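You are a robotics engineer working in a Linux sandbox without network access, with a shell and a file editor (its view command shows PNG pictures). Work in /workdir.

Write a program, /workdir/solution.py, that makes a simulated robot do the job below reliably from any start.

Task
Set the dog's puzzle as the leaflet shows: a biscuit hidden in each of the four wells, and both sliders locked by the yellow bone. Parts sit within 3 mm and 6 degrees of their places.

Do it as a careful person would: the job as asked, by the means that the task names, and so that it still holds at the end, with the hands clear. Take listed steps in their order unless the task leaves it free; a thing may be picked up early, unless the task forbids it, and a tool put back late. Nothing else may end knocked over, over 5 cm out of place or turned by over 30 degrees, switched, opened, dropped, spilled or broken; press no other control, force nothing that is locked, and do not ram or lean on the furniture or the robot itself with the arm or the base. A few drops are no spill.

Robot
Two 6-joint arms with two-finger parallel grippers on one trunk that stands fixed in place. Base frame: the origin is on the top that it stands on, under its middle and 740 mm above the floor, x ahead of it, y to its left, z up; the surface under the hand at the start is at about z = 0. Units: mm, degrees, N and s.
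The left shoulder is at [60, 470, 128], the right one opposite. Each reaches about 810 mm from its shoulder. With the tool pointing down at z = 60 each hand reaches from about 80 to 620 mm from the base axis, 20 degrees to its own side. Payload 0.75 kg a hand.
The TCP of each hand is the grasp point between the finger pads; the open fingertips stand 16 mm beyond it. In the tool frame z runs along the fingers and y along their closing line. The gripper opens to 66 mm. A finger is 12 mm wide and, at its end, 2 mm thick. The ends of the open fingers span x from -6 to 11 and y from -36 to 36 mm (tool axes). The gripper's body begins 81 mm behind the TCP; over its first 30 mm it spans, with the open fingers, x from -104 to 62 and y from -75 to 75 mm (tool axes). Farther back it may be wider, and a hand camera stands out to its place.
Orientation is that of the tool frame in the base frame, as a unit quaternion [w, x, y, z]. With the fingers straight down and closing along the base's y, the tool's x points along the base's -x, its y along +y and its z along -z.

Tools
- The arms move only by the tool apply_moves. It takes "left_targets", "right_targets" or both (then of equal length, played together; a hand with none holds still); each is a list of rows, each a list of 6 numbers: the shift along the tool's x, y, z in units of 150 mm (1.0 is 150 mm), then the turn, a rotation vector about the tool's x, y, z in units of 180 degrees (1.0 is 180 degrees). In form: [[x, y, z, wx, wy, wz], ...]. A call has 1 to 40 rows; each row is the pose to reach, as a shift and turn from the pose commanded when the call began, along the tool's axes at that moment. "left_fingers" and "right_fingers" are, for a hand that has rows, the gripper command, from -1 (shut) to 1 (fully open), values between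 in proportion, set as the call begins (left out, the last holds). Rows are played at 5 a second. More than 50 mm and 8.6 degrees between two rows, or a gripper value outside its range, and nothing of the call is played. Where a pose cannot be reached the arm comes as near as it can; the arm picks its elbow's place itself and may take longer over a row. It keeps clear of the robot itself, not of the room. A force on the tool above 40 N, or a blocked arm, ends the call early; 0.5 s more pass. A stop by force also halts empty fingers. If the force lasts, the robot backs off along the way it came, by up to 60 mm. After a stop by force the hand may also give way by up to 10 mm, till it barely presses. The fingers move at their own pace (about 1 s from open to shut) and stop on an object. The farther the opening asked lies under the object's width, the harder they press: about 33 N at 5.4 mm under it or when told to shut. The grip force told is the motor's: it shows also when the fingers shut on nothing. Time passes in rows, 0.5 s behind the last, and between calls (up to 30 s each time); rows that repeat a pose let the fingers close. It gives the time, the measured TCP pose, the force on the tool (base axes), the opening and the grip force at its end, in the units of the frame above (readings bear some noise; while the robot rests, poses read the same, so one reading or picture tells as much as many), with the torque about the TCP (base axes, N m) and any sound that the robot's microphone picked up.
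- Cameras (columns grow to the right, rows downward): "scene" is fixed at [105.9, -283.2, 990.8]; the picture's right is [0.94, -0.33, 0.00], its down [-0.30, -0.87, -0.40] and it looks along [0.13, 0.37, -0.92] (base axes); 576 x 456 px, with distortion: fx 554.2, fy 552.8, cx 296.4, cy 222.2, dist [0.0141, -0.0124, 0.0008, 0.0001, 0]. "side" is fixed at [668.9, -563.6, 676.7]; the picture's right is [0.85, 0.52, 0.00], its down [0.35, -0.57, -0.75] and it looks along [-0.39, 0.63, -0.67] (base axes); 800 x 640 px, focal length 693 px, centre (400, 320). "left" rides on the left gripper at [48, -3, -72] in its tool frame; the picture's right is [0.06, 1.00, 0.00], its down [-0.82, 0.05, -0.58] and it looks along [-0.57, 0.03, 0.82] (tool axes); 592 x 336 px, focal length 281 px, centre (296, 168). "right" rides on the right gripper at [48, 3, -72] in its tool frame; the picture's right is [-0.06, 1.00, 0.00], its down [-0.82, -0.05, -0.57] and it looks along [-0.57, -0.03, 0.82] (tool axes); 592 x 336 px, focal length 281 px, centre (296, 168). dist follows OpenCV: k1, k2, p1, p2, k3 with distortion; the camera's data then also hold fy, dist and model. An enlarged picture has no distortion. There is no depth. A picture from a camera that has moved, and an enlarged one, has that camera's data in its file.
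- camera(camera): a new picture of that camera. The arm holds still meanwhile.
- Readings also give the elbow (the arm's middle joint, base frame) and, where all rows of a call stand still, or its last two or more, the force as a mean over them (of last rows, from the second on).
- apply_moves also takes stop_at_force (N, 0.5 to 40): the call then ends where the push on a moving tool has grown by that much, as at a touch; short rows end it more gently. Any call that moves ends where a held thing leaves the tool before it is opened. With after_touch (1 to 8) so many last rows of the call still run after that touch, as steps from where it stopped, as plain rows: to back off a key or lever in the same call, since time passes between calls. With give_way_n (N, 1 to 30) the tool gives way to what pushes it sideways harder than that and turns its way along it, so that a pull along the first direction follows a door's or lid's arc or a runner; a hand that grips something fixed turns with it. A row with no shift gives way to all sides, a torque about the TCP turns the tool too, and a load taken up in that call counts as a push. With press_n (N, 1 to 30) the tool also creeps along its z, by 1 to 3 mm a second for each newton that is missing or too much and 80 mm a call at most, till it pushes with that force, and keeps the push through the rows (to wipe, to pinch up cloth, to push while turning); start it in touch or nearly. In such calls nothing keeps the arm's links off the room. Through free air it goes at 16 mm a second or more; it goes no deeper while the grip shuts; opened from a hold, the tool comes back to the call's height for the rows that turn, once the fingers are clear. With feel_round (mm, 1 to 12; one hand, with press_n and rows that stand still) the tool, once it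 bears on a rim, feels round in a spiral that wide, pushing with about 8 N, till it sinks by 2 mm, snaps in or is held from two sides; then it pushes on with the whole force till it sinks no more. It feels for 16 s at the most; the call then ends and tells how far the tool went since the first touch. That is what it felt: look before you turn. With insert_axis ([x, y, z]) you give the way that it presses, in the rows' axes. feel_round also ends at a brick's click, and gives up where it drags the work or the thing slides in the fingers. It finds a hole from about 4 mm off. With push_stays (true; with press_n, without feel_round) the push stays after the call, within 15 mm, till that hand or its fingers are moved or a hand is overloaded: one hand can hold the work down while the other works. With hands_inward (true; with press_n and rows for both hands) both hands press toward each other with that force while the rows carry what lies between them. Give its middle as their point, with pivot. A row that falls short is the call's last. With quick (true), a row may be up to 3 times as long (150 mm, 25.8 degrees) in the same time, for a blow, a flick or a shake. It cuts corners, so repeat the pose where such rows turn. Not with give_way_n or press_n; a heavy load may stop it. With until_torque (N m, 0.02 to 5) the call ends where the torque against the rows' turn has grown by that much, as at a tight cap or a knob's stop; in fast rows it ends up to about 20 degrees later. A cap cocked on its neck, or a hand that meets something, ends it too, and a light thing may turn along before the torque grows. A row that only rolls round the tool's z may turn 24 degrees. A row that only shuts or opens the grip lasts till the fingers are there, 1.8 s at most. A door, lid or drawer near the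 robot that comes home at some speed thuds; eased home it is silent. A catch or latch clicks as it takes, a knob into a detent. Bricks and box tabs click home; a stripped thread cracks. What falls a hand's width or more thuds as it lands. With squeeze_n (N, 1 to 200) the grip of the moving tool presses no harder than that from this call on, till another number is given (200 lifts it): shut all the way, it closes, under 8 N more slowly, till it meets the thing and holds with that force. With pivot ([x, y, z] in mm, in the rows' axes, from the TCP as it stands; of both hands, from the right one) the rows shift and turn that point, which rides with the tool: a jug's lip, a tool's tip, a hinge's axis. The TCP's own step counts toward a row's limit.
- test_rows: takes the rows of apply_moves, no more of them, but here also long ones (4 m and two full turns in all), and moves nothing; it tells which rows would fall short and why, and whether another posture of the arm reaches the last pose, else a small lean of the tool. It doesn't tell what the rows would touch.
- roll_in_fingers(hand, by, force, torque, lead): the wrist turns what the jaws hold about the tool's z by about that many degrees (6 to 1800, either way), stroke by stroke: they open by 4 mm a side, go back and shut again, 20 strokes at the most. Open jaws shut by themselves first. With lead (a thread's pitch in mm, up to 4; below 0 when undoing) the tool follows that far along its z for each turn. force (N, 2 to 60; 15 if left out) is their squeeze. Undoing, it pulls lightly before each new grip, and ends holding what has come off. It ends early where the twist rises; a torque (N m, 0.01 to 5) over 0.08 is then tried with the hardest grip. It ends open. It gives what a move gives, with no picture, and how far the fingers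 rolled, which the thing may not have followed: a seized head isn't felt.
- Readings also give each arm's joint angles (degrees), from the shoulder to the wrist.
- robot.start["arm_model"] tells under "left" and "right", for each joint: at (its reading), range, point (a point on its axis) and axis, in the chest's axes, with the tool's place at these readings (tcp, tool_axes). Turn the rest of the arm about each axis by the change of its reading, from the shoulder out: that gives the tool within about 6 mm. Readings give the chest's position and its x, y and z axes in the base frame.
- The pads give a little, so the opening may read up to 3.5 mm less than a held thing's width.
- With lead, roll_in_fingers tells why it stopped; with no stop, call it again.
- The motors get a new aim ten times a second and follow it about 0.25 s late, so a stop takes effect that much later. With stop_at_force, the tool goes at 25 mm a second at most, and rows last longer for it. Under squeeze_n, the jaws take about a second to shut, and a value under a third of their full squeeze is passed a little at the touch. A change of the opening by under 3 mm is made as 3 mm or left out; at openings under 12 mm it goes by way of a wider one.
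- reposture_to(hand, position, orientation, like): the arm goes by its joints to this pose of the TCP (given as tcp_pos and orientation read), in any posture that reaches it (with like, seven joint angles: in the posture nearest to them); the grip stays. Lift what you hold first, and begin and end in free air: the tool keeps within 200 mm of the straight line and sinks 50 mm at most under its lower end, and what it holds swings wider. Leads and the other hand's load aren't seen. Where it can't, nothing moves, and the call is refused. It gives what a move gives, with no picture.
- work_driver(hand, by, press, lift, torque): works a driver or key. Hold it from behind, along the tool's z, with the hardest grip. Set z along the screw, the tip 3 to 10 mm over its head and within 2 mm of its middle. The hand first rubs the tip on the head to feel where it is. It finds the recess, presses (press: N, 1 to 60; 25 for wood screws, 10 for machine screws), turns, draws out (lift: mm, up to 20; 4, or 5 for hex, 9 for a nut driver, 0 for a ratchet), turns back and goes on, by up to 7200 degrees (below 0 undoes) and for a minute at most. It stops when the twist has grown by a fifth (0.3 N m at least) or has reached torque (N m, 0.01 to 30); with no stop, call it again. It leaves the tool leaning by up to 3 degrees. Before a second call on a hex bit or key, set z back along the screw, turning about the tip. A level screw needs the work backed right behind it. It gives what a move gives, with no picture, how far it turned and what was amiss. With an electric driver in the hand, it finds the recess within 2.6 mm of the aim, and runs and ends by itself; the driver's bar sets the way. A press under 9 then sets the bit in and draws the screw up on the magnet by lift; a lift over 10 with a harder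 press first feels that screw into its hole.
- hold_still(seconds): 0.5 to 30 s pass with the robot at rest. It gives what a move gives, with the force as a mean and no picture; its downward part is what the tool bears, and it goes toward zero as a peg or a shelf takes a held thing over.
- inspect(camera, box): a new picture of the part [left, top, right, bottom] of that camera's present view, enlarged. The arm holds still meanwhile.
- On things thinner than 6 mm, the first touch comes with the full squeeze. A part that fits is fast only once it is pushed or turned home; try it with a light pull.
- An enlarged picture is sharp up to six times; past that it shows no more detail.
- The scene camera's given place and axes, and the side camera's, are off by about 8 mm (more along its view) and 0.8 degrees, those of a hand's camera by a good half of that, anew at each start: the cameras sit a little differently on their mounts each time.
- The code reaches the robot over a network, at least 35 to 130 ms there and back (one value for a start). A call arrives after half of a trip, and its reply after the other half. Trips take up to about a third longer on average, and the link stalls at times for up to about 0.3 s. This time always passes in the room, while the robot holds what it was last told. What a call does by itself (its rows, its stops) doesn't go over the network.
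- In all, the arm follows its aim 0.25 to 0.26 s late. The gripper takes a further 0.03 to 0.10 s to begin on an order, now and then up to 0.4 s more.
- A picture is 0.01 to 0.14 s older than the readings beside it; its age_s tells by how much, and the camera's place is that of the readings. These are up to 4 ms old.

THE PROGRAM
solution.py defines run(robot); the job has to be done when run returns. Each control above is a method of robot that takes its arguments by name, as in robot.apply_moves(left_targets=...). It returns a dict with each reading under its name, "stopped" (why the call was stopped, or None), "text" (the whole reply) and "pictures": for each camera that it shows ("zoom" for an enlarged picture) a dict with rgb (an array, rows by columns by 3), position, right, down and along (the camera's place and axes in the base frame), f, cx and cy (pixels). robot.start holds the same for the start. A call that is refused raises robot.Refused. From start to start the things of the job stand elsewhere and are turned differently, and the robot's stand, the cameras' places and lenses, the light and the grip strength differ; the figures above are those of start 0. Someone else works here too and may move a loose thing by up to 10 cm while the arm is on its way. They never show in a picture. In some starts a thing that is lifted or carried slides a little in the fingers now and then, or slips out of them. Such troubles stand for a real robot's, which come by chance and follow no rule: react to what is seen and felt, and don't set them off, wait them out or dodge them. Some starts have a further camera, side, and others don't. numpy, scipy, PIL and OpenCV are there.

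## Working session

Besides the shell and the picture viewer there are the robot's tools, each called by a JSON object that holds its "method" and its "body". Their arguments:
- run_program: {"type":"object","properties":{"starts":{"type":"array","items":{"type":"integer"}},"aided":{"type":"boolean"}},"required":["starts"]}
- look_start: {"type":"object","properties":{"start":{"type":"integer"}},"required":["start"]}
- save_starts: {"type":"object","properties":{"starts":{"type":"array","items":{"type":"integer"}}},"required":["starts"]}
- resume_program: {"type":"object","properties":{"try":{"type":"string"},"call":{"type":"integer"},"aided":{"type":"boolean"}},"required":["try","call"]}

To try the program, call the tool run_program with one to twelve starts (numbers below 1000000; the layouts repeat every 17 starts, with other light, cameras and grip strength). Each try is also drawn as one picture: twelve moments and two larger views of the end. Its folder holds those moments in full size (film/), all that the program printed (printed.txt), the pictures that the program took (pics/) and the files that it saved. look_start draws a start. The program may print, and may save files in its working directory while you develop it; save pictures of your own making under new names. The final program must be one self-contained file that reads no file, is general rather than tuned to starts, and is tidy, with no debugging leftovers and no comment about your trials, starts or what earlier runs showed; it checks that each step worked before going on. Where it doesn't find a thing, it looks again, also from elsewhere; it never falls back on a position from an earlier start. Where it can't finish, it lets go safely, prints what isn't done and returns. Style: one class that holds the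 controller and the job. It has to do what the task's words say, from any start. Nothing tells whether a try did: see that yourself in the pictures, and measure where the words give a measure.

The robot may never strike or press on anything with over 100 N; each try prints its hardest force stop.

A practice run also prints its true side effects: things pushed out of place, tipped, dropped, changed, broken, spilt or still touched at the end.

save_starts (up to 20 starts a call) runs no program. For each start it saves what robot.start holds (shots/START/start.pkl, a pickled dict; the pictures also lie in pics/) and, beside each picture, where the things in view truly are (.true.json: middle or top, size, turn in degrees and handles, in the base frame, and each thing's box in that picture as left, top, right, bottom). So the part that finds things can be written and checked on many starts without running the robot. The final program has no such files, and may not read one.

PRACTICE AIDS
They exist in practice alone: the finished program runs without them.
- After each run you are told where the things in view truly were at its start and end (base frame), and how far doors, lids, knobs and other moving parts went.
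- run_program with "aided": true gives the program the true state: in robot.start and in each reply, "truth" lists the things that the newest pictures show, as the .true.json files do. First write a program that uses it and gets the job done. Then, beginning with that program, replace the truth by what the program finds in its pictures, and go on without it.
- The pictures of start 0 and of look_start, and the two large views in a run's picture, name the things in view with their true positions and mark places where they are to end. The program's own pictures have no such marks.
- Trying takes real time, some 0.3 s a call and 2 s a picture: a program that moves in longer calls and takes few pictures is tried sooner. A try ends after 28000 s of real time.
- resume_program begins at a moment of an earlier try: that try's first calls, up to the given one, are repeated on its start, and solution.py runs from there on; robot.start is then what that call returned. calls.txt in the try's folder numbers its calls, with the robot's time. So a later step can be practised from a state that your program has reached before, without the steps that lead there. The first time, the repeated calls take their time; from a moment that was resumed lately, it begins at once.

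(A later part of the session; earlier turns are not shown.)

```bash
cd /workdir && cat src/d_arm.py src/e_control.py
```

```text
# ---------------------------------------------------------------- the arms

JOINTS = [0, 1, 3, 4, 5, 6]
AXES = np.array([-Z, Y, Y, -X, Y, -X])
FLANGE = pose(turn=Y * np.pi / 2)
FULL_OPENING = 66.0
STIFFNESS = np.array([43, 265, 227, 10.4, 37, 10.4]) * 1000
# How far a joint's aim leads the joint while it turns backward and forward, and the least turn worth asking for.
USUAL_LEAD = np.array([[-0.12, -2.1, -0.45, -0.15, -1.15, -0.2], [0.12, 0.4, 0.9, 0.15, -0.55, 0.2]]) * DEG
LEAST_TURN = np.array([0.05, 0.25, 0.12, 0.15, 0.12, 0.3]) * DEG
# Spread of the errors in an arm's readings: one offset for each joint, then a shift and a turn of the tool.
ERROR_SPREAD = np.r_[np.array([1.5, 0.35, 0.4, 3, 1.5, 2.5]) * DEG, 1.2, 0.3, 0.5, np.full(3, 0.25 * DEG)]


def arm_of(start, side):
    model = start['arm_model'][side]
    points = np.array(model['point'])[JOINTS] + start['chest position']
    at, shoulder = np.array(model['at'])[JOINTS] * DEG, points[1]
    upper, fore, outward = points[2] - shoulder, points[4] - points[2], np.cross(model['axis'][1], Z)
    rise, slope = np.arctan2(upper[2], upper @ outward), np.arctan2(fore[2], fore @ outward)
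    return Record(side=side, shoulder=shoulder, upper=np.linalg.norm(upper), fore=np.linalg.norm(fore),
                  hand=np.linalg.norm(np.array(model['tcp']) + start['chest position'] - points[4]),
                  zero=np.array([0, -rise - at[1], rise - slope - at[2], 0, 0, 0]),
                  limits=np.array([model['range'][i] for i in JOINTS]).T * DEG, errors=np.zeros(12),
                  lead=USUAL_LEAD.copy(), held=None, parked=False)


def links(arm, joints):
    frames = [pose(arm.shoulder)]
    for length, axis, angle in zip((0, 0, arm.upper, arm.fore, 0, 0), AXES, joints + arm.zero):
        frames.append(frames[-1] @ pose(X * length, axis * angle))
    return frames[1:] + [frames[-1] @ pose(X * arm.hand) @ FLANGE]


def tool_of(arm, joints):
    return links(arm, joints)[-1]


def stretch(arm, tool):
    return np.linalg.norm(tool[:3, 3] - arm.hand * tool[:3, 2] - arm.shoulder) / (arm.upper + arm.fore)


def joints_of(arm, tool):
    """Joint angles for a tool pose, elbow up; the arm comes out straight where the pose is too far."""
    x, y, z = tool[:3, 3] - arm.hand * tool[:3, 2] - arm.shoulder
    span, bearing, pitch = np.sqrt(x * x + y * y + z * z), np.arctan2(y, x), np.arctan2(z, np.hypot(x, y))
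    rise, slope = (pitch + s * np.arccos(np.clip((a * a + span * span - b * b) / (2 * a * span), -1, 1))
                   for s, a, b in ((1, arm.upper, arm.fore), (-1, arm.fore, arm.upper)))
    wrist = rotation(Y * slope) @ rotation(-Z * bearing) @ tool[:3, :3] @ FLANGE[:3, :3].T
    return np.array([-bearing, -rise, rise - slope, -np.arctan2(wrist[1, 0], -wrist[2, 0]),
                     np.arccos(np.clip(wrist[0, 0], -1, 1)), -np.arctan2(wrist[0, 1], wrist[0, 2])]) - arm.zero


def true_tool(arm, read_joints, errors):
    return tool_of(arm, read_joints + errors[:6]) @ pose(errors[6:9], errors[9:])


def joints_for(arm, tool):
    """What the joints must read for the tool truly to be there."""
    return joints_of(arm, tool @ inverse(pose(arm.errors[6:9], arm.errors[9:]))) - arm.errors[:6]


def jacobian_of(arm, joints, point):
    frames = np.array(links(arm, joints + arm.errors[:6])[:6])
    axes = np.einsum('nij,nj->ni', frames[:, :3, :3], AXES)
    return np.vstack([np.cross(axes, point - frames[:, :3, 3]).T, axes.T])


def within_reach(arm, tool, joints):
    room = np.minimum(joints - arm.limits[0], arm.limits[1] - joints).min()
    return stretch(arm, tool) < 0.975 and room > 7 * DEG and joints[4] > 15 * DEG


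def drawn_in(arm, tool):
    """The pose itself, or the nearest one toward the shoulder that the arm reaches."""
    while stretch(arm, tool) > 0.975:
        tool = pose(3 * unit(arm.shoulder + arm.hand * tool[:3, 2] - tool[:3, 3])) @ tool
    return tool


def pointing_down(point, yaw, lean=0.0):
    """A tool pose whose fingers lean toward yaw, with the camera on the other side."""
    return pose(point, Z * yaw) @ pose(turn=Y * (np.pi - lean))


def course(arm, start, end, pace):
    """Joint angles along a straight line of the tool, pace mm a row at most, easing in and out."""
    first, last = tool_of(arm, start)[:3, 3], tool_of(arm, end)[:3, 3]
    length = max(np.linalg.norm(last - first), 260 * abs(end - start).max())
    count = max(2, int(np.ceil(1.3 * length / pace)))
    path = []
    for share in np.arange(1, count) / count:
        share -= 0.3 * np.sin(2 * np.pi * share) / (2 * np.pi)
        joints = start + (end - start) * share
        tool, point = tool_of(arm, joints), first + (last - first) * share
        swing = wrapped(np.angle(complex(*(point - arm.shoulder)[:2]) / complex(*(tool[:3, 3] - arm.shoulder)[:2])))
        tool = pose(turn=Z * swing) @ tool
        tool[:3, 3] = point
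        path.append(joints + wrapped(joints_of(arm, tool) - joints))
    return path + [end]


def calibrated(arms, sightings, board):
    """Both arms' reading errors and the board's pose that best explain the sightings (arm, joints, fit in the tool)."""
    def solve(moved_at):
        spread = np.r_[ERROR_SPREAD, ERROR_SPREAD, 40, 40, 5 * DEG, 60, 60, 20 * DEG]

        def board_of(values, index):
            x, y, yaw = values[24:27] + values[27:] * (index >= moved_at)
            return board @ pose((x, y, 0), Z * yaw)

        def misses(values):
            rows = [values / spread]
            for index, (arm, joints, fit) in enumerate(sightings):
                errors = values[:12] if arm is arms[0] else values[12:24]
                miss = difference(true_tool(arm, joints, errors) @ fit.pose, board_of(values, index))
                noise = 2 * fit.doubt + np.diag(np.square(spread_of(0.4, 0.4, 0.1, 0.12)))
                rows.append(np.linalg.solve(np.linalg.cholesky(noise), miss))
            return np.concatenate(rows)

        values = np.zeros(len(spread))
        for _ in range(4):
            now = misses(values)
            slopes = np.array([(misses(values + step) - now) * 1000 for step in np.diag(spread) / 1000]).T
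            values -= spread * np.linalg.lstsq(slopes, now, rcond=None)[0]
        return np.square(misses(values)).sum(), values, board_of(values, len(sightings) - 1)

    best = solve(len(sightings))
    if best[0] > 15 * len(sightings):
        best = min([best] + [solve(index) for index in range(1, len(sightings))], key=lambda result: result[0])
    return best[1][:24].reshape(2, 12), best[2]


# ---------------------------------------------------------------- room to move

NEARBY = np.vstack([0 * Z, turned(((1.5, 0), (3, 0), (4.5, 0)), count=8)])


def hand_points(opening):
    """Points on the gripper in the tool frame, each with the room that it needs."""
    fingers = [(x, s * (opening / 2 + y), FINGERTIP - h, 2 + 0.08 * h) for s in (1, -1) for h in (0, 6, 12, 25, 45, 66)
               for x in (7.7 + 0.192 * h, -2.3 - 0.36 * h) for y in (0.1 * h, 1.6 + 0.463 * h)]
    body = np.vstack([grid((-35, 15, 62), (-75, -38, 0, 38, 75), (-81, -140), (10,)),
                      grid((-112, -72), (-24, 0, 24), (-84, -135), (10,)), [(0, 0, -200, 55)]])
    return np.vstack([fingers, body])


def post_distance(points, posts):
    """Distance of each point from the nearest of some upright cylinders (x, y, radius, height)."""
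    beside = np.linalg.norm(points[:, None, :2] - posts[:, :2], axis=2) - posts[:, 2]
    return np.maximum(beside, points[:, None, 2] - posts[:, 3]).min(1)


def board_distance(points, board):
    x, y, z = transform(inverse(board), points).T
    distance = np.maximum(np.maximum(abs(x) - 105, abs(y) - 92), z - RAIL_TOP)
    near = distance < 6
    if near.any():
        dx, dy, _ = NEARBY.T
        over = z[near, None] - board_height(x[near, None] + dx, y[near, None] + dy)
        distance[near] = np.minimum(np.maximum(np.hypot(dx, dy), over).min(1), 6)
    return distance


def leaflet_distance(points, leaflet):
    x, y, z = transform(inverse(leaflet), points).T
    before_face = (z * LEAFLET_TOP[1] - y * LEAFLET_TOP[2]) / np.linalg.norm(LEAFLET_TOP)
    return np.max([abs(x) - LEAFLET_HALF, before_face, y - LEAFLET_DEPTH, z - LEAFLET_TOP[2]], axis=0) - 8


# ---------------------------------------------------------------- the controller and the job

YAWS = np.arange(24) * 15 * DEG
LEANS = np.array([0, 10, -10, 20, -20, 30]) * DEG
SLANT, ASIDE = 7 * DEG, 4.5
CRUISE, CLEARANCE = 72.0, 20.0


class PuzzleSetter:
    """A step that meets with a setback raises RuntimeError; the hand then lets go and the step begins anew."""

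    def __init__(self, robot):
        self.robot = robot
        self.arms = [arm_of(robot.start, side) for side in ('left', 'right')]
        self.cameras = {name: Record(table=table_colour(picture), frame=camera_pose(picture))
                        for name, picture in robot.start['pictures'].items() if name in ('scene', 'side')}
        self.board = self.leaflet = None
        self.loose, self.places = [], leaflet_places()
        for arm in self.arms:
            arm.table = table_colour(robot.start['pictures'][arm.side])
            self.take_readings(arm, robot.start)
            arm.aim = arm.joints + USUAL_LEAD.mean(0)

    @property
    def placed(self):
        return [place.part for place in self.places if place.part]

    def things(self, but=None):
        """Kind and pose of each part that lies open on the table or the board."""
        return [(part.kind, part.pose) for part in self.loose if part is not but] + \
            [(part.kind, self.board @ part.pose) for part in self.placed if part is not but and part.kind is not BISCUIT]

    # ------------------------------------------------------------ moving

    def take_readings(self, arm, reply):
        arm.opening = reply[arm.side + '_width']
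        self.locate(arm, pose_of_quaternion(reply[arm.side + '_tcp_pos'], reply[arm.side + '_orientation']))

    def locate(self, arm, read):
        arm.joints = joints_of(arm, read)
        arm.tool = true_tool(arm, arm.joints, arm.errors)

    def send(self, arm, aims, **options):
        """Plays joint aims as rows."""
        steps, before = [], arm.aim
        for aim in aims:
            gap = difference(tool_of(arm, before), tool_of(arm, aim))
            count = 1 + int(max(np.linalg.norm(gap[:3]) / 46, np.linalg.norm(gap[3:]) / (8 * DEG)))
            steps += [before + (aim - before) * (i + 1) / count for i in range(count)]
            before = aim
        for first in range(0, len(steps), 40):
            batch, start = steps[first:first + 40], tool_of(arm, arm.aim)
            rows = [(difference(start, tool_of(arm, aim)) / np.repeat((150, np.pi), 3)).tolist() for aim in batch]
            try:
                reply = self.robot.apply_moves(**{arm.side + '_targets': rows}, **options)
            except self.robot.Refused as refusal:
                raise RuntimeError(f'a move was refused: {refusal}') from refusal
            self.take_readings(arm, reply)
            arm.aim, arm.parked = batch[-1], False
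            if reply['stopped']:
                arm.aim = arm.joints.copy()
                raise RuntimeError(f'the {arm.side} hand was stopped: {reply["stopped"]}')

    def set_fingers(self, arm, opening, squeeze=200):
        command = float(np.clip(2 * opening / FULL_OPENING - 1, -1, 1))
        self.send(arm, [arm.aim], squeeze_n=squeeze, **{arm.side + '_fingers': command})
        for _ in range(4):
            before = arm.opening
            if abs(before - opening) < 1.5:
                break
            self.send(arm, [arm.aim])
            if abs(arm.opening - before) < 0.3:
                break

    def follow(self, arm, path, force=None):
        """Takes the joints along a path, aiming ahead of each by what its friction needs; force is for work in touch."""
        path, joints = np.array(path), np.arange(6)
        moving = abs(path - arm.joints).max(0) > LEAST_TURN
        forward, before, aims, push = path[-1] > arm.joints, arm.joints, [], 0
        if force is not None:
            push = force @ jacobian_of(arm, path[-1], tool_of(arm, path[-1])[:3, 3])[:3] / STIFFNESS
            moving |= abs(push) > LEAST_TURN
        for point in path:
            forward = np.where(abs(point - before) > 0.1 * LEAST_TURN, point > before, forward)
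            aims.append(np.where(moving, point + arm.lead[forward.astype(int), joints] + push, arm.aim))
            before = point
        self.send(arm, aims + aims[-1:])
        if force is None:
            change = np.clip(arm.aim - arm.joints - arm.lead[forward.astype(int), joints], -DEG, DEG) * moving
            arm.lead += change * np.where(np.array([~forward, forward]), 0.8, 0.3)
            arm.lead[1] = np.maximum(arm.lead[1], arm.lead[0] + 0.5 * (USUAL_LEAD[1] - USUAL_LEAD[0]))

    def glide(self, arm, tool, pace=25.0, force=None):
        goal = joints_for(arm, tool)
        if stretch(arm, tool) > 0.992 or abs(goal[5] - arm.joints[5]) > np.pi or (abs(goal) > 174 * DEG).any():
            raise RuntimeError(f'the {arm.side} hand cannot reach that far')
        self.follow(arm, course(arm, arm.joints, goal, pace), force)

    def settle(self, arm, tool, flat, height, point=FINGERTIP * Z):
        """Brings a point of the tool to within flat and height of its place, sparing the sticky shoulder if it can."""
        goal = transform(tool, point)
        for _ in range(8):
            here = transform(arm.tool, point)
            miss = np.r_[goal - here, rotation_vector(tool[:3, :3] @ arm.tool[:3, :3].T)]
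            if np.hypot(miss[0], miss[1]) < flat and abs(miss[2]) < height and np.linalg.norm(miss[3:]) < 1.5 * DEG:
                return True
            if np.linalg.norm(miss[:3]) > 7 or np.linalg.norm(miss[3:]) > 2.5 * DEG:
                self.glide(arm, tool, 10)
                continue
            weights = np.array([1, 1, 0.6, 40, 40, 60])
            slopes = np.vstack([jacobian_of(arm, arm.joints, here) * weights[:, None], np.diag([3, 120, 15, 8, 5, 3])])
            turn = np.linalg.lstsq(slopes, np.r_[miss * weights, np.zeros(6)], rcond=None)[0]
            self.follow(arm, [arm.joints + turn / 2, arm.joints + turn])
        return False

    def room(self, tool, opening, ignore=None, load=None):
        """By how much a gripper and its load clear everything but the ignored part, beyond what they need."""
        local = hand_points(opening)
        if load:
            rim = transform(load.grip, turned(((load.kind.radius, 0),), count=8))
            local = np.vstack([local, np.c_[rim, np.full(len(rim), 2)]])
        points = transform(tool, local[:, :3])
        posts = [(0, 0, 50, 60), (0, 0, 36, 400)]
        posts += [(*arm.shoulder[:2], *size) for arm in self.arms for size in ((105, 25), (78, 190))]
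        posts += [(*at[:2, 3], radius, at[2, 3] + height) for kind, at in self.things(ignore) for radius, height in kind.posts]
        distance = np.minimum(post_distance(points, np.array(posts)), points[:, 2] + 12 * (local[:, 3] < 4))
        if self.board is not None:
            distance = np.minimum(distance, board_distance(points, self.board))
        if self.leaflet:
            distance = np.minimum(distance, leaflet_distance(points, self.leaflet.pose))
        return (distance - local[:, 3]).min()

    def lowest(self, arm, tool):
        """The height of the fingertips, or of the foot of their load."""
        points = transform(arm.held.grip, np.vstack(arm.held.kind.solids)) if arm.held else FINGERTIP * Z[None]
        return transform(tool, points)[:, 2].min()

    def rise(self, arm, height):
        """Goes straight up till nothing of the hand or its load is lower than height."""
        lift = height - self.lowest(arm, arm.tool)
        if lift > 8:
            self.glide(arm, drawn_in(arm, raised(arm.tool, lift)), 18)

    def travel(self, arm, tool, pace=36.0):
        """Goes over everything to a pose in free air, by way of the middle of the arm's range if need be."""
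        for other in self.arms:
            if other is not arm and not other.parked and arm.parked is not None:
                self.park(other)
        self.rise(arm, CRUISE)
        start, end = arm.joints, joints_for(arm, tool)
        routes = [[]]
        for lift in (25, 50, 80):
            over = [joints_for(arm, drawn_in(arm, raised(frame, lift))) for frame in (arm.tool, tool)]
            routes += [over[1:], over[:1], over]
        for radius, height, share in grid((400, 300), (150, 210), (0.5, 0.2, 0.8)):
            bearing = -(start[0] + share * (end[0] - start[0]))
            point = np.r_[arm.shoulder[:2] + radius * np.array([np.cos(bearing), np.sin(bearing)]), height]
            middle = joints_for(arm, pointing_down(point, bearing))
            routes.append([np.r_[middle[:5], joints[5]] for joints in (start, end)])
        ends = np.array([arm.tool[:3, 3], tool[:3, 3]])
        at_ends = np.array([self.room(frame, arm.opening, load=arm.held) for frame in (arm.tool, tool)])
        best = None
        for route in routes:
            stops = [start] + route + [end]
            path = [joints for a, b in zip(stops, stops[1:]) for joints in course(arm, a, b, pace)]
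            frames = [true_tool(arm, joints, arm.errors) for joints in path]
            rooms = np.array([self.room(frame, arm.opening, load=arm.held) for frame in frames])
            needs = [min(CLEARANCE, *(at_ends + 0.3 * np.linalg.norm(ends - frame[:3, 3], axis=1))) for frame in frames]
            margin = (rooms - needs).min() + 3
            if best is None or margin > best[0] + 2 or margin > 0:
                best = (margin, rooms.min(), path)
            if margin > 0:
                break
        if best[1] < min(0, *at_ends) - 4:
            raise RuntimeError(f'the {arm.side} hand finds no free way')
        self.follow(arm, best[2])

    def park(self, arm, bearing=8 * DEG):
        bearing *= np.sign(arm.shoulder[1])
        point = arm.shoulder + (200 * np.cos(bearing), 200 * np.sin(bearing), 135)
        arm.parked = None
        self.travel(arm, pointing_down(point, bearing))
        arm.parked = True

    # ------------------------------------------------------------ looking

    def look(self, arm):
        picture = self.robot.camera(camera=arm.side)['pictures'][arm.side]
        self.locate(arm, camera_pose(picture) @ inverse(arm.given_mount))
        view = view_of(picture, arm.table, arm.tool @ arm.mount)
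        view.hidden = silhouette(view, arm.tool, [finger_solid(arm.opening, side) for side in (1, -1)])
        return view

    def without(self, view, things):
        """The view with some things, each a pose and its solids, counted as hidden."""
        hidden = view.hidden.copy()
        for frame, solids in things:
            if min(transform(inverse(view.frame) @ frame, solid)[:, 2].max() for solid in solids) > 0:
                hidden |= grown(silhouette(view, frame, solids), 1)
        return Record(**{**vars(view), 'hidden': hidden})

    def on_board(self):
        return [(self.board @ part.pose, part.kind.solids) for part in self.placed if part.kind is not BISCUIT]

    def singled_out(self, view, kind, frame, but=None):
        """The view without the things that stand before a part at frame or may be mistaken for it."""
        own, hidden = grown(silhouette(view, frame, kind.solids), 1), view.hidden.copy()
        for other, at in self.things(but):
            before = np.linalg.norm(at[:3, 3] - view.frame[:3, 3]) < np.linalg.norm(frame[:3, 3] - view.frame[:3, 3])
            if (before or other is kind) and np.linalg.norm(at[:2, 3] - frame[:2, 3]) < 120:
                shown = grown(silhouette(view, at, other.solids), 3) & colour_mask(view, other)
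                hidden |= shown & (own == 0) if other is kind else shown
        view = Record(**{**vars(view), 'hidden': hidden})
        return self.without(view, [(self.board, [BOARD_SOLID])]) if kind is BISCUIT and frame[2, 3] < 4 else view

    def measure_mount(self, arm):
        self.set_fingers(arm, FULL_OPENING)
        self.send(arm, [arm.aim] * 3)
        picture = self.robot.camera(camera=arm.side)['pictures'][arm.side]
        arm.given_mount = inverse(tool_of(arm, arm.joints)) @ camera_pose(picture)
        fit = fit_mount(view_of(picture, arm.table, arm.given_mount), arm.opening)
        arm.mount = inverse(fit.pose) @ arm.given_mount
        return fit.share > 0.9

    def track_board(self, arm, view, search=True):
        """Updates the board's pose from a hand's view; tells whether the view shows it well enough."""
        load = [(arm.tool @ arm.held.grip, arm.held.kind.solids)] if arm.held else []
        for spread, reaches, least in ((spread_of(2, 0.7, 0.25, 1), (6, 4, 3, 2, 2), 0.8),
                                       (spread_of(8, 1, 0.3, 4), (20, 14, 9, 6, 4, 2, 2), 0.68)):
            fit = fit_board(self.without(view, load + self.on_board()), levelled(self.board), spread, reaches)
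            if fit.share > least and fit.count > 50:
                break
        else:
            fit = search and find_board(self.without(view, load), self.board[:3, 3], 120, spread_of(30, 1, 0.3, 8))
            if not fit or fit.share < 0.68 or fit.count < 120:
                return False
        self.board = fit.pose
        return True

    def notice(self, view, sureness):
        """Updates the list of loose parts from a view; gives those that it shows."""
        fixed = [(self.board, [BOARD_SOLID])] + self.on_board()
        view = self.without(view, fixed + ([(self.leaflet.pose, [LEAFLET_SOLID])] if self.leaflet else []))
        bare = ((view.saturation < 0.14) & (robot_pixels(view) == 0)).astype(np.uint8)
        shown = []
        for kind in KINDS:
            known = [part for part in self.loose if part.kind is kind]
            for fit in find_parts(view, kind, sureness):
                part = next((part for part in known if np.linalg.norm((part.pose - fit.pose)[:2, 3]) < 22), None)
                if part is None:
                    part = Part(kind, fit.pose)
                    self.loose.append(part)
                part.pose = fit.pose
                shown.append(part)
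            for part in known:
                if part not in shown and sample(bare, project(view, part.pose, turned(((7, 8),), count=6))).all():
                    self.forget(part)
            mine = [part for part in self.loose if part.kind is kind]
            used = [part for part in self.placed + [arm.held for arm in self.arms] if part and part.kind is kind]
            for part in sorted(mine, key=shown.__contains__)[:max(0, len(mine) + len(used) - kind.count)]:
                self.forget(part)
        return shown

    def forget(self, part):
        self.loose = [other for other in self.loose if other is not part]

    def fixed_view(self, name):
        camera = self.cameras[name]
        return view_of(self.robot.camera(camera=name)['pictures'][name], camera.table, camera.frame)

    def survey(self, register=False):
        """Looks over the table with the arms parked; register sets the fixed cameras by the board as the hands saw it."""
        for arm in self.arms:
            if not arm.parked:
                self.park(arm)
        for name in sorted(self.cameras, reverse=True):
            camera, view = self.cameras[name], self.fixed_view(name)
            fit = find_board(view, np.array([280.0, 0.0]), 400, spread_of(30, 15, 1, 5))
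            if fit and fit.count > 250:
                gap = difference(fit.pose, self.board) if register else np.full(6, np.inf)
                if np.hypot(gap[0], gap[1]) > 50 or abs(gap[5]) > 4 * DEG:
                    self.board = levelled(fit.pose)
                view.frame = camera.frame = levelled(self.board) @ inverse(fit.pose) @ view.frame
            leaflet = find_leaflet(view)
            if leaflet.score > (0.9 * self.leaflet.score if self.leaflet else 0.65):
                self.leaflet = leaflet
            if self.board is not None:
                self.notice(view, 4)

    def viewpoint(self, arm, point, roll, distance, lean):
        """A free tool pose that brings a point into the clear part of the hand camera's view, or as near as may be."""
        bearing = np.arctan2(*(point - arm.shoulder)[1::-1])
        tool = pointing_down(point, bearing + roll, lean)
        tool = tool @ pose(-np.array([15, 0, distance]))
        for _ in range(40):
            if within_reach(arm, tool, joints_for(arm, tool)) and stretch(arm, tool) < 0.93 and \
                    self.room(tool, FULL_OPENING) > 25:
                return tool
            tool[:3, 3] += 10 * unit(arm.shoulder + (250, 0, 80) - tool[:3, 3])
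        return None

    def views_of(self, point, rolls=(0,)):
        """Yields a hand and its view of a point, from each of these sides that a hand gets to."""
        for roll in rolls:
            tools = [(arm, self.viewpoint(arm, point, roll * DEG, 125, 0)) for arm in self.arms]
            tools = [(arm, tool) for arm, tool in tools if tool is not None]
            if tools:
                arm, tool = min(tools, key=lambda entry: np.linalg.norm(entry[1][:2, 3] - point[:2]) + 40 * entry[0].parked)
                self.travel(arm, tool)
                self.set_fingers(arm, FULL_OPENING)
                yield arm, self.look(arm)

    def unexplained(self, view, kind):
        """The view without the leaflet and the known parts of a kind."""
        things = [(at, other.solids) for other, at in self.things() if other is kind]
        return self.without(view, things + ([(self.leaflet.pose, [LEAFLET_SOLID])] if self.leaflet else []))

    def search(self, kind):
        """Looks with the hands for a part that doesn't stand in plain sight: where its colour shows, then all round."""
        points = [place for name in self.cameras
                  for _, place in blobs(self.unexplained(self.fixed_view(name), kind), kind, FLOOR / 2)]
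        points += [transform(self.board, BOARD_TOP * Z), *grid((380, 220, 60), (-300, -130, 130, 300), (0,))]
        for index, point in enumerate(points):
            if any(np.linalg.norm(point[:2] - other[:2]) < 40 for other in points[:index]):
                continue
            for arm, view in self.views_of(point, (0, 50)):
                self.track_board(arm, view, search=False)
                if not any(part.kind is kind for part in self.notice(view, 1.0)):
                    fit = find_stray(self.unexplained(view, kind), kind, self.board)
                    if fit:
                        self.loose.append(Part(kind, fit.pose))
                if any(part.kind is kind for part in self.loose):
                    return
        raise LookupError(f'a {kind.name} is not to be found')

    def calibrate(self):
        """Finds the errors in both arms' readings by looking at the board from several sides."""
        sightings, start = [], self.board
        for arm in self.arms:
            for roll, distance, lean in ((-70, 125, 5), (0, 170, 18), (70, 125, 5), (0, 110, -5), (-30, 150, 25)):
                if sum(other is arm for other, _, _ in sightings) >= 3:
                    break
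                tool = self.viewpoint(arm, transform(self.board, BOARD_TOP * Z), roll * DEG, distance, lean * DEG)
                if tool is None:
                    continue
                self.travel(arm, tool)
                fit = find_board(self.look(arm), self.board[:3, 3], 130, spread_of(30, 15, 4, 8))
                if fit and fit.share > 0.8 and fit.count > 150:
                    fit.pose = inverse(arm.tool) @ fit.pose
                    sightings.append((arm, arm.joints, fit))
                    errors, self.board = calibrated(self.arms, sightings, start)
                    for each, own in zip(self.arms, errors):
                        each.errors = own
                        self.locate(each, tool_of(each, each.joints))

    def prepare(self):
        for arm in self.arms:
            self.park(arm)
            self.measure_mount(arm)
        self.survey()
        self.calibrate()
        self.survey(register=True)
```

```bash
cd /workdir && cat src/f_job.py
```

```text
    # ------------------------------------------------------------ planning

    def strain(self, arm, tool, opening, ignore=None):
        """How awkward a pose is to work in and to come down to; infinite where it can't be done."""
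        above, joints = raised(tool, 40), joints_for(arm, tool)
        if not (within_reach(arm, tool, joints) and within_reach(arm, above, joints_for(arm, above))):
            return np.inf
        room = self.room(tool, opening, ignore)
        if room < 0:
            return np.inf
        return ((max(0, stretch(arm, tool) - 0.8) / 0.06) ** 2 + (max(0, abs(joints[5]) - 120 * DEG) / (20 * DEG)) ** 2
                + (joints[3] / (40 * DEG)) ** 2 + (max(0, 8 - room) / 4) ** 2)

    def strains(self, arm, kind, frames, gap, ignore=None):
        """The strain of handling a part at all of these poses, for each yaw and lean of the grip."""
        table = np.full((len(YAWS), len(LEANS)), np.inf)
        for i, j in np.ndindex(table.shape):
            if thickness(kind, YAWS[i]):
                opening, grip = np.clip(thickness(kind, YAWS[i]) + gap, 0, FULL_OPENING), grip_pose(kind, YAWS[i], LEANS[j])
                table[i, j] = max(self.strain(arm, frame @ grip, opening, ignore) for frame in frames)
        return table + (LEANS / (22 * DEG)) ** 2

    def plan(self, kind, places):
        """The easiest way to get a loose part to one of the places: straight, or first to a spot between the arms."""
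        parts = [part for part in self.loose if part.kind is kind]
        picks = [(arm, part, self.strains(arm, kind, [part.pose], 22, part)) for arm in self.arms for part in parts]
        puts = [(arm, place, self.strains(arm, kind, [self.board @ place.entry], 8)) for arm in self.arms for place in places]
        options = [paired(arm, part, pick, place, put) for arm, part, pick in picks
                   for other, place, put in puts if other is arm]
        best = min(options, key=lambda option: option.cost)
        if best.cost > 13:
            arm, part, pick = min(picks, key=lambda entry: entry[2].min())
            other, _, put = min(puts, key=lambda entry: entry[2].min())
            for spot in self.spots([arm, other], kind, part):
                relay = paired(arm, part, pick, None, self.strains(arm, kind, [spot], 16, part))
                relay.spot = spot
                relay.cost += put.min() + self.strains(other, kind, [spot], 22, part).min() + 8
                best = min(best, relay, key=lambda option: option.cost)
        if best.cost == np.inf:
            raise RuntimeError(f'neither hand can bring a {kind.name} to its place')
        return best

    def spots(self, arms, kind, ignore=None):
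        """Free spots on the table that these arms reach with most ease."""
        points = grid(np.arange(130, 480, 20), np.arange(-300, 301, 20), (0,))
        posts = [(0, 0, 90, 100)] + [(*part.pose[:2, 3], part.kind.radius, 100) for part in self.loose if part is not ignore]
        room = np.minimum(post_distance(points, np.array(posts)), board_distance(points, self.board))
        if self.leaflet:
            room = np.minimum(room, leaflet_distance(points, self.leaflet.pose) - 40)
        room -= kind.radius
        far = np.max([np.linalg.norm(points[:, :2] - arm.shoulder[:2], axis=1) for arm in arms], axis=0)
        cost = np.where(room > 12, abs(far - 380) - 1.5 * np.minimum(room, 35), np.inf)
        return [pose(points[i]) for i in np.argsort(cost)[:9:3] if cost[i] < np.inf]

    def best_turn(self, arm, frame, period):
        """Of the turns about z by whole periods, the one at which the load is easiest to hold at frame."""
        turns = [pose(turn=Z * yaw) for yaw in np.arange(0, 359 * DEG, period or YAWS[1])]
        costs = [self.strain(arm, frame @ turn @ inverse(arm.held.grip), arm.held.span + 8) for turn in turns]
        if min(costs) == np.inf:
            raise RuntimeError(f'the {arm.side} hand cannot put the {arm.held.kind.name} there as it holds it')
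        return turns[np.argmin(costs)]

    def lookout(self, arm, tool, point, ahead=18.0):
        """The tool, turned the same, drawn back till a point stands in the clear middle of its camera's view."""
        for depth in range(90, 200, 10):
            frame = drawn_in(arm, pose(point - transform(tool, (-ahead, 0, depth))) @ tool)
            if self.lowest(arm, frame) > CRUISE and self.room(frame, FULL_OPENING, load=arm.held) > CLEARANCE:
                break
        return frame

    def lookout_past_load(self, arm, goal):
        """A lookout near the goal from which the load leaves enough of the board in sight."""
        def edges_in_sight(tool):
            view = Record(**{**vars(arm.held.view), 'frame': tool @ arm.mount})
            return min((sample(view.hidden, project(view, self.board, BOARD_EDGES[:, :3]), 1) == 0).sum(), 260)

        tool, point = self.holding(arm, goal), transform(self.board, goal[:3, 3])
        tools = [self.lookout(arm, tool, point, ahead) for ahead in (10, 35, 60, 85)]
        return max(tools, key=lambda tool: edges_in_sight(tool) * within_reach(arm, tool, joints_for(arm, tool)))

    # ------------------------------------------------------------ taking hold

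    def refit(self, view, part, reach):
        """Fits a loose part once more, from close by."""
        kind, start, spread = part.kind, part.pose, spread_of(6, 6, 6, 6)
        if standing(part):
            start, spread = levelled(part.pose), spread_of(10, 0.8, 0.3, 10 if kind.period else 0.1)
        fit = fit_part(self.singled_out(view, kind, part.pose, part), kind, start, spread, reach, self.board)
        if fit.share < 0.6 or max(fit.match, fit.hug) < 0.7:
            self.forget(part)
            raise RuntimeError(f'the {kind.name} is no longer where it was')
        part.pose = fit.pose

    def pick(self, plan):
        arm, part, kind = plan.arm, plan.part, plan.part.kind
        grip, planned, span = grip_pose(kind, plan.yaw, plan.lean), part.pose, thickness(kind, plan.yaw)
        self.set_fingers(arm, FULL_OPENING)
        self.travel(arm, self.lookout(arm, planned @ grip, transform(planned, Z * kind.height / 2)))
        view = self.look(arm)
        if not standing(part):
            self.track_board(arm, view, search=False)
            self.refit(view, part, 7)
        elif part not in self.notice(view, 1.0):
            self.forget(part)
            raise RuntimeError(f'the {kind.name} is not where it was')
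        turn = heading(inverse(planned) @ part.pose)
        part.pose = part.pose @ pose(turn=-Z * (kind.period * round(turn / kind.period) if kind.period else turn))
        if np.linalg.norm(difference(planned, part.pose)[3:]) > 15 * DEG or \
                self.strain(arm, part.pose @ grip, min(span + 16, FULL_OPENING), part) == np.inf:
            raise RuntimeError(f'the {kind.name} needs another grip')
        self.travel(arm, raised(part.pose @ grip, kind.height + 12 - kind.tips), 16)
        self.refit(self.look(arm), part, 5)
        self.set_fingers(arm, min(span + 22, FULL_OPENING))
        self.settle(arm, raised(part.pose @ grip, kind.height + 12 - kind.tips), 3, 6)
        self.glide(arm, part.pose @ grip, 7)
        self.refit(self.look(arm), part, 3)
        self.settle(arm, part.pose @ grip, 1.2, 1.3)
        self.set_fingers(arm, 0, kind.squeeze)
        if not span - 6 < arm.opening < span + 3:
            raise RuntimeError(f'the fingers missed the {kind.name}')
        view = self.look(arm)
        self.refit(view, part, 3)
        self.forget(part)
        view.hidden = grown(robot_pixels(self.without(view, [(part.pose, kind.solids)])), 3)
        arm.held = Record(kind=kind, grip=inverse(arm.tool) @ part.pose, span=arm.opening, view=view)

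    def check_grip(self, arm, view):
        """Sees how the part now sits in the fingers."""
        held, frame = arm.held, arm.tool @ arm.held.grip
        if arm.opening < held.span - 6:
            raise RuntimeError(f'the {held.kind.name} has slipped out')
        if held.kind is BISCUIT:
            fit = fit_biscuit(view, [frame], spread_of(0.15, 0.15, 0.2, 0.01), (2, 2))
            if fit.share < 0.7:
                starts = [arm.tool @ pose(shift) @ held.grip for shift in grid(range(-6, 7, 2), (0,), range(-2, 9, 2))]
                fit = fit_biscuit(view, starts, spread_of(0.7, 0.7, 3, 0.01), (4, 2, 2))
        else:
            view, turn = self.singled_out(view, held.kind, frame), 1 if held.kind.period else 0.01
            fit = fit_part(view, held.kind, frame, spread_of(0.5, 0.5, 0.7, 0.7 * turn), 1, self.board)
            if fit.share < 0.7:
                fit = fit_part(view, held.kind, frame, spread_of(4, 4, 8, 8 * turn), 7, self.board)
        if fit.share >= 0.7:
            held.grip = inverse(arm.tool) @ fit.pose
        elif held.kind is not BISCUIT:
            raise RuntimeError(f'the {held.kind.name} has shifted in the fingers')

    def check_load(self, arm):
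        """Looks at the load and the board; gives the load's pose in the board's frame."""
        view = self.look(arm)
        self.check_grip(arm, view)
        self.track_board(arm, view, search=False)
        return inverse(self.board) @ arm.tool @ arm.held.grip

    # ------------------------------------------------------------ putting down

    def holding(self, arm, frame):
        """The tool's pose that has its load at a pose in the board's frame."""
        return self.board @ frame @ inverse(arm.held.grip)

    def load_on_board(self, arm):
        return inverse(self.board) @ arm.tool @ arm.held.grip

    def let_go(self, arm, gap):
        span, arm.held = arm.held.span, None
        self.set_fingers(arm, min(span + gap, FULL_OPENING))

    def set_down(self, arm, spot):
        """Stands the load on the table."""
        spot = spot @ self.best_turn(arm, spot, 0)
        self.travel(arm, raised(spot, CRUISE) @ inverse(arm.held.grip), 28)
        with suppress(RuntimeError):
            self.check_grip(arm, self.look(arm))
        self.glide(arm, raised(spot, 12) @ inverse(arm.held.grip), 12)
        self.glide(arm, spot @ inverse(arm.held.grip), 4, -2 * Z)
        self.loose.append(Part(arm.held.kind, levelled(arm.tool @ arm.held.grip)))
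        self.let_go(arm, 16)

    def carry(self, arm, entry):
        """Brings the load to where the hand sees the board past it; gives the load's goal in the board's frame."""
        for _ in range(3):
            goal = entry @ self.best_turn(arm, self.board @ entry, arm.held.kind.period)
            planned = self.holding(arm, goal)
            self.travel(arm, self.lookout_past_load(arm, goal), 28)
            view = self.look(arm)
            self.check_grip(arm, view)
            if not self.track_board(arm, view):
                raise RuntimeError('the board is out of sight')
            change = difference(planned, self.holding(arm, goal))
            if np.linalg.norm(change[:3]) < 12 and np.linalg.norm(change[3:]) < 6 * DEG:
                return goal
        raise RuntimeError('the board or the load keeps shifting')

    def align(self, arm, frame, flat, height):
        """Brings the load to a pose in the air over the board, by sight."""
        self.travel(arm, self.holding(arm, raised(frame, 8)), 14)
        for attempt in range(4):
            self.settle(arm, self.holding(arm, frame), flat if attempt else 3, height, arm.held.grip[:3, 3])
            miss = difference(self.check_load(arm), frame)
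            if np.hypot(miss[0], miss[1]) < 1.3 * flat and abs(miss[2]) < 1.3 * height and np.linalg.norm(miss[3:]) < 2 * DEG:
                return

    def lower_biscuit(self, arm, goal):
        """Lets a biscuit as far into its well as the fingers can follow."""
        self.align(arm, raised(goal, 4), 1.0, 3)
        while self.room(self.holding(arm, raised(goal, -1)), arm.held.span + 7) > -0.7 and goal[2, 3] > WELL_FLOOR + 2:
            goal = raised(goal, -1)
        self.glide(arm, self.holding(arm, goal), 4)
        for _ in range(3):
            self.settle(arm, self.holding(arm, goal), 1.0, 1.5, arm.held.grip[:3, 3])
            if np.linalg.norm((self.check_load(arm) - goal)[:2, 3]) < 1.3:
                break
        self.trace(arm, goal, 'release', None)

    def insert(self, arm, goal):
        """Sets the load into its recess: lower edge first, slid against the wall, then laid flat."""
        kind = arm.held.kind
        ways = {SLIDER.name: [Y, -Y], ROUND_COVER.name: [rotation(Z * yaw) @ X for yaw in YAWS[::3]]}.get(
            kind.name, list(grid((1, -1), (1, -1), (0,))))
        rim = (RAIL_TOP if kind is SLIDER or kind is BONE else BOARD_TOP) - FLOOR

        def slanted(way, shift, height, share=1.0):
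            frame = pose(turn=np.cross(Z, unit(way)) * SLANT * share) @ goal
            frame[:3, 3] = goal[:3, 3] + way * shift + Z * height
            return frame

        def ease(way):
            tool = self.holding(arm, slanted(way, -ASIDE, rim + 8))
            joints = joints_for(arm, tool)
            return (not within_reach(arm, tool, joints)) + stretch(arm, tool) + 0.05 * tilt(tool @ pose(turn=X * np.pi))

        way = min(ways, key=ease)
        self.align(arm, slanted(way, -ASIDE, rim + 8), 1.0, 3)
        stages = [(-ASIDE, 6.5, 1), (2.5, 5.5, 1), (2.0, 3, 1), (1.0, 0, 0)]
        if kind is BONE:
            stages = [(-ASIDE, 11.5, 1), (np.array([2.5, -ASIDE, 0]), 10.5, 1), (np.array([1.5, -ASIDE, 0]), 6.5, 1)] + stages[1:]
        for shift, height, share in stages:
            self.glide(arm, self.holding(arm, slanted(way, shift, height, share)), 4, -3 * Z)
            self.trace(arm, goal, 'stage', way)
        at = self.check_load(arm)
        self.trace(arm, goal, 'seen', way)
        return abs(at[2, 3] - FLOOR) < 3.5 and tilt(at) < 4 * DEG

    def trace(self, arm, goal, tag, way):
        pass

    def sighted(self, view, place, frame):
        """The pose, in the board's frame, of a part that lies flat at about frame; None if the view shows none."""
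        kind = place.kind
        view = self.singled_out(view, kind, self.board @ frame, place.part)
        if kind is BISCUIT:
            fit = fit_biscuit_in_well(view, self.board, frame)
            self.trace2(kind, frame, fit, inverse(self.board) @ fit.pose)
            return inverse(self.board) @ fit.pose if fit.share > 0.55 and fit.count >= 10 else None
        spread = spread_of(0.7, 0.3, 0.3, 1 if kind.period else 0.1) + 3 * np.eye(6)[0] * (kind is SLIDER)
        fit = max((fit_part(view, kind, self.board @ frame @ pose(X * shift), spread, 2.5, self.board)
                   for shift in ((0, -5, 5, -10, 10) if kind is SLIDER else (0,))), key=lambda fit: fit.hug + fit.share)
        at, miss = inverse(self.board) @ fit.pose, difference(self.board @ frame, fit.pose)
        self.trace2(kind, frame, fit, at)
        sunk = fit.afloat < 12 or kind is SLIDER and abs(at[0, 3]) > 5
        shown = max(fit.hug, fit.share) > 0.65 and fit.count >= 20
        return at if shown and sunk and abs(miss[1]) < 2.2 and abs(miss[2]) < 1.5 else None

    def trace2(self, kind, frame, fit, at):
        pass

    def inspect(self, arm, place, frame):
        """Makes sure that a part lies in the board at about frame, looking from other sides if need be."""
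        place.part = Part(place.kind, frame)
        self.rise(arm, CRUISE)
        self.set_fingers(arm, FULL_OPENING)
        point = transform(self.board, frame[:3, 3] + Z * place.kind.height / 2)
        self.travel(arm, self.lookout(arm, arm.tool, point), 20)
        for arm, view in chain([(arm, self.look(arm))], self.views_of(point, (0, 60))):
            at = self.sighted(view, place, frame) if self.track_board(arm, view) else None
            if at is not None:
                place.part.pose = at
                return
        place.part = None
        raise RuntimeError(f'the {place.name} does not lie in its place')

    def push(self, place):
        """Pushes a slider along the channel to its end, by its knob, with shut fingers."""
        slider, way = place.part, np.sign(place.rest[0, 3])
        start, end = (pose((x, CHANNEL_Y, FLOOR)) for x in (slider.pose[0, 3] - 27 * way, place.rest[0, 3] - 15 * way))
        tables = [self.strains(arm, SLIDER, [self.board @ start, self.board @ end], -21, slider) + 3 * arm.parked
                  + 2 * np.sin(2 * YAWS[:, None]) ** 2 for arm in self.arms]
        k, i, j = np.unravel_index(np.argmin(tables), np.shape(tables))
        if tables[k][i, j] == np.inf:
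            raise RuntimeError(f'neither hand can push the {place.name}')
        arm, grip = self.arms[k], grip_pose(SLIDER, YAWS[i], LEANS[j])
        self.travel(arm, self.lookout(arm, self.board @ start @ grip, transform(self.board, start[:3, 3])))
        if not self.track_board(arm, self.look(arm)):
            raise RuntimeError('the board is out of sight')
        self.set_fingers(arm, 0)
        self.travel(arm, self.board @ raised(start, 26) @ grip, 14)
        self.settle(arm, self.board @ raised(start, 24) @ grip, 2, 4)
        self.glide(arm, self.board @ start @ grip, 7)
        self.settle(arm, self.board @ start @ grip, 2.5, 2.5)
        for share in (0.45, 1):
            before, stop = self.board, blend(start, end, share)
            self.glide(arm, self.board @ stop @ grip, 6)
            self.track_board(arm, self.look(arm), search=False)
            if np.linalg.norm(difference(before, self.board)[:2]) > 6:
                break
        else:
            self.settle(arm, self.board @ end @ grip, 1.8, 4)
        self.glide(arm, pose(self.board[:3, :3] @ (-5 * way, 0, 12)) @ arm.tool, 7)
        self.inspect(arm, place, place.rest)

    def bring(self, places):
        """Takes a loose part to one of some places of its kind, or at least nearer."""
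        kind = places[0].kind
        plan = self.plan(kind, places)
        arm, place = plan.arm, plan.place
        self.pick(plan)
        if place is None:
            self.set_down(arm, plan.spot)
            return
        goal = self.carry(arm, place.entry)
        if kind is BISCUIT:
            self.lower_biscuit(arm, goal)
        else:
            for _ in range(3):
                if self.insert(arm, goal):
                    break
                self.rise(arm, RAIL_TOP + 15)
            else:
                raise RuntimeError(f'the {kind.name} does not go in')
        self.let_go(arm, 7 if kind is BISCUIT else 12)
        self.inspect(arm, place, place.rest if kind is BISCUIT else place.entry)

    # ------------------------------------------------------------ the job

    def undone(self):
        return [place for place in self.places
                if place.part is None or place.kind is SLIDER and abs(place.part.pose[0, 3]) < SLIDER_X - 1]

    def take_step(self):
        place = self.undone()[0]
        if place.part:
            self.push(place)
            return
        if len(self.loose) + len(self.placed) < len(self.places):
            self.survey()
        if not any(part.kind is place.kind for part in self.loose):
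            self.search(place.kind)
        self.bring([other for other in self.undone() if other.kind is BISCUIT] or [place])

    def free_hands(self):
        """After a setback: stands any load on the table, opens the fingers and lifts them clear."""
        for arm in self.arms:
            if arm.held and arm.opening < arm.held.span - 6:
                arm.held = None
            if arm.held:
                self.rise(arm, CRUISE)
                self.set_down(arm, self.spots([arm], arm.held.kind)[0])
            elif not arm.parked:
                self.set_fingers(arm, min(arm.opening + 8, FULL_OPENING))
                self.rise(arm, CRUISE)

    def run(self):
        self.prepare()
        setbacks, shaken = 0, False
        while self.undone() and setbacks < 14:
            try:
                if shaken:
                    self.free_hands()
                    shaken = False
                self.take_step()
            except RuntimeError as setback:
                print(setback)
                setbacks, shaken = setbacks + 1, True
            except LookupError as setback:
                print(setback)
                break
        for arm in self.arms:
            self.park(arm)


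def standing(part):
    """Whether a loose part stands upright on the table."""
    return tilt(part.pose) < 4 * DEG and part.pose[2, 3] < 12


def grip_pose(kind, yaw, lean):
    """The tool's pose in the frame of a part that it takes."""
    return pointing_down(Z * kind.hold, yaw, lean) @ pose((-1.7, 0, kind.hold - kind.tips - FINGERTIP))


def paired(arm, part, pick, place, put):
    """The best grip for taking a part and putting it down, turned in any way that suits the place."""
    shifts = range(0, len(YAWS), round(part.kind.period / YAWS[1]) if place and part.kind.period else 1)
    costs = np.array([pick + np.roll(put, -shift, axis=0) for shift in shifts])
    _, i, j = np.unravel_index(costs.argmin(), costs.shape)
    return Record(arm=arm, part=part, place=place, yaw=YAWS[i], lean=LEANS[j], cost=costs.min())


def run(robot):
    PuzzleSetter(robot).run()
```

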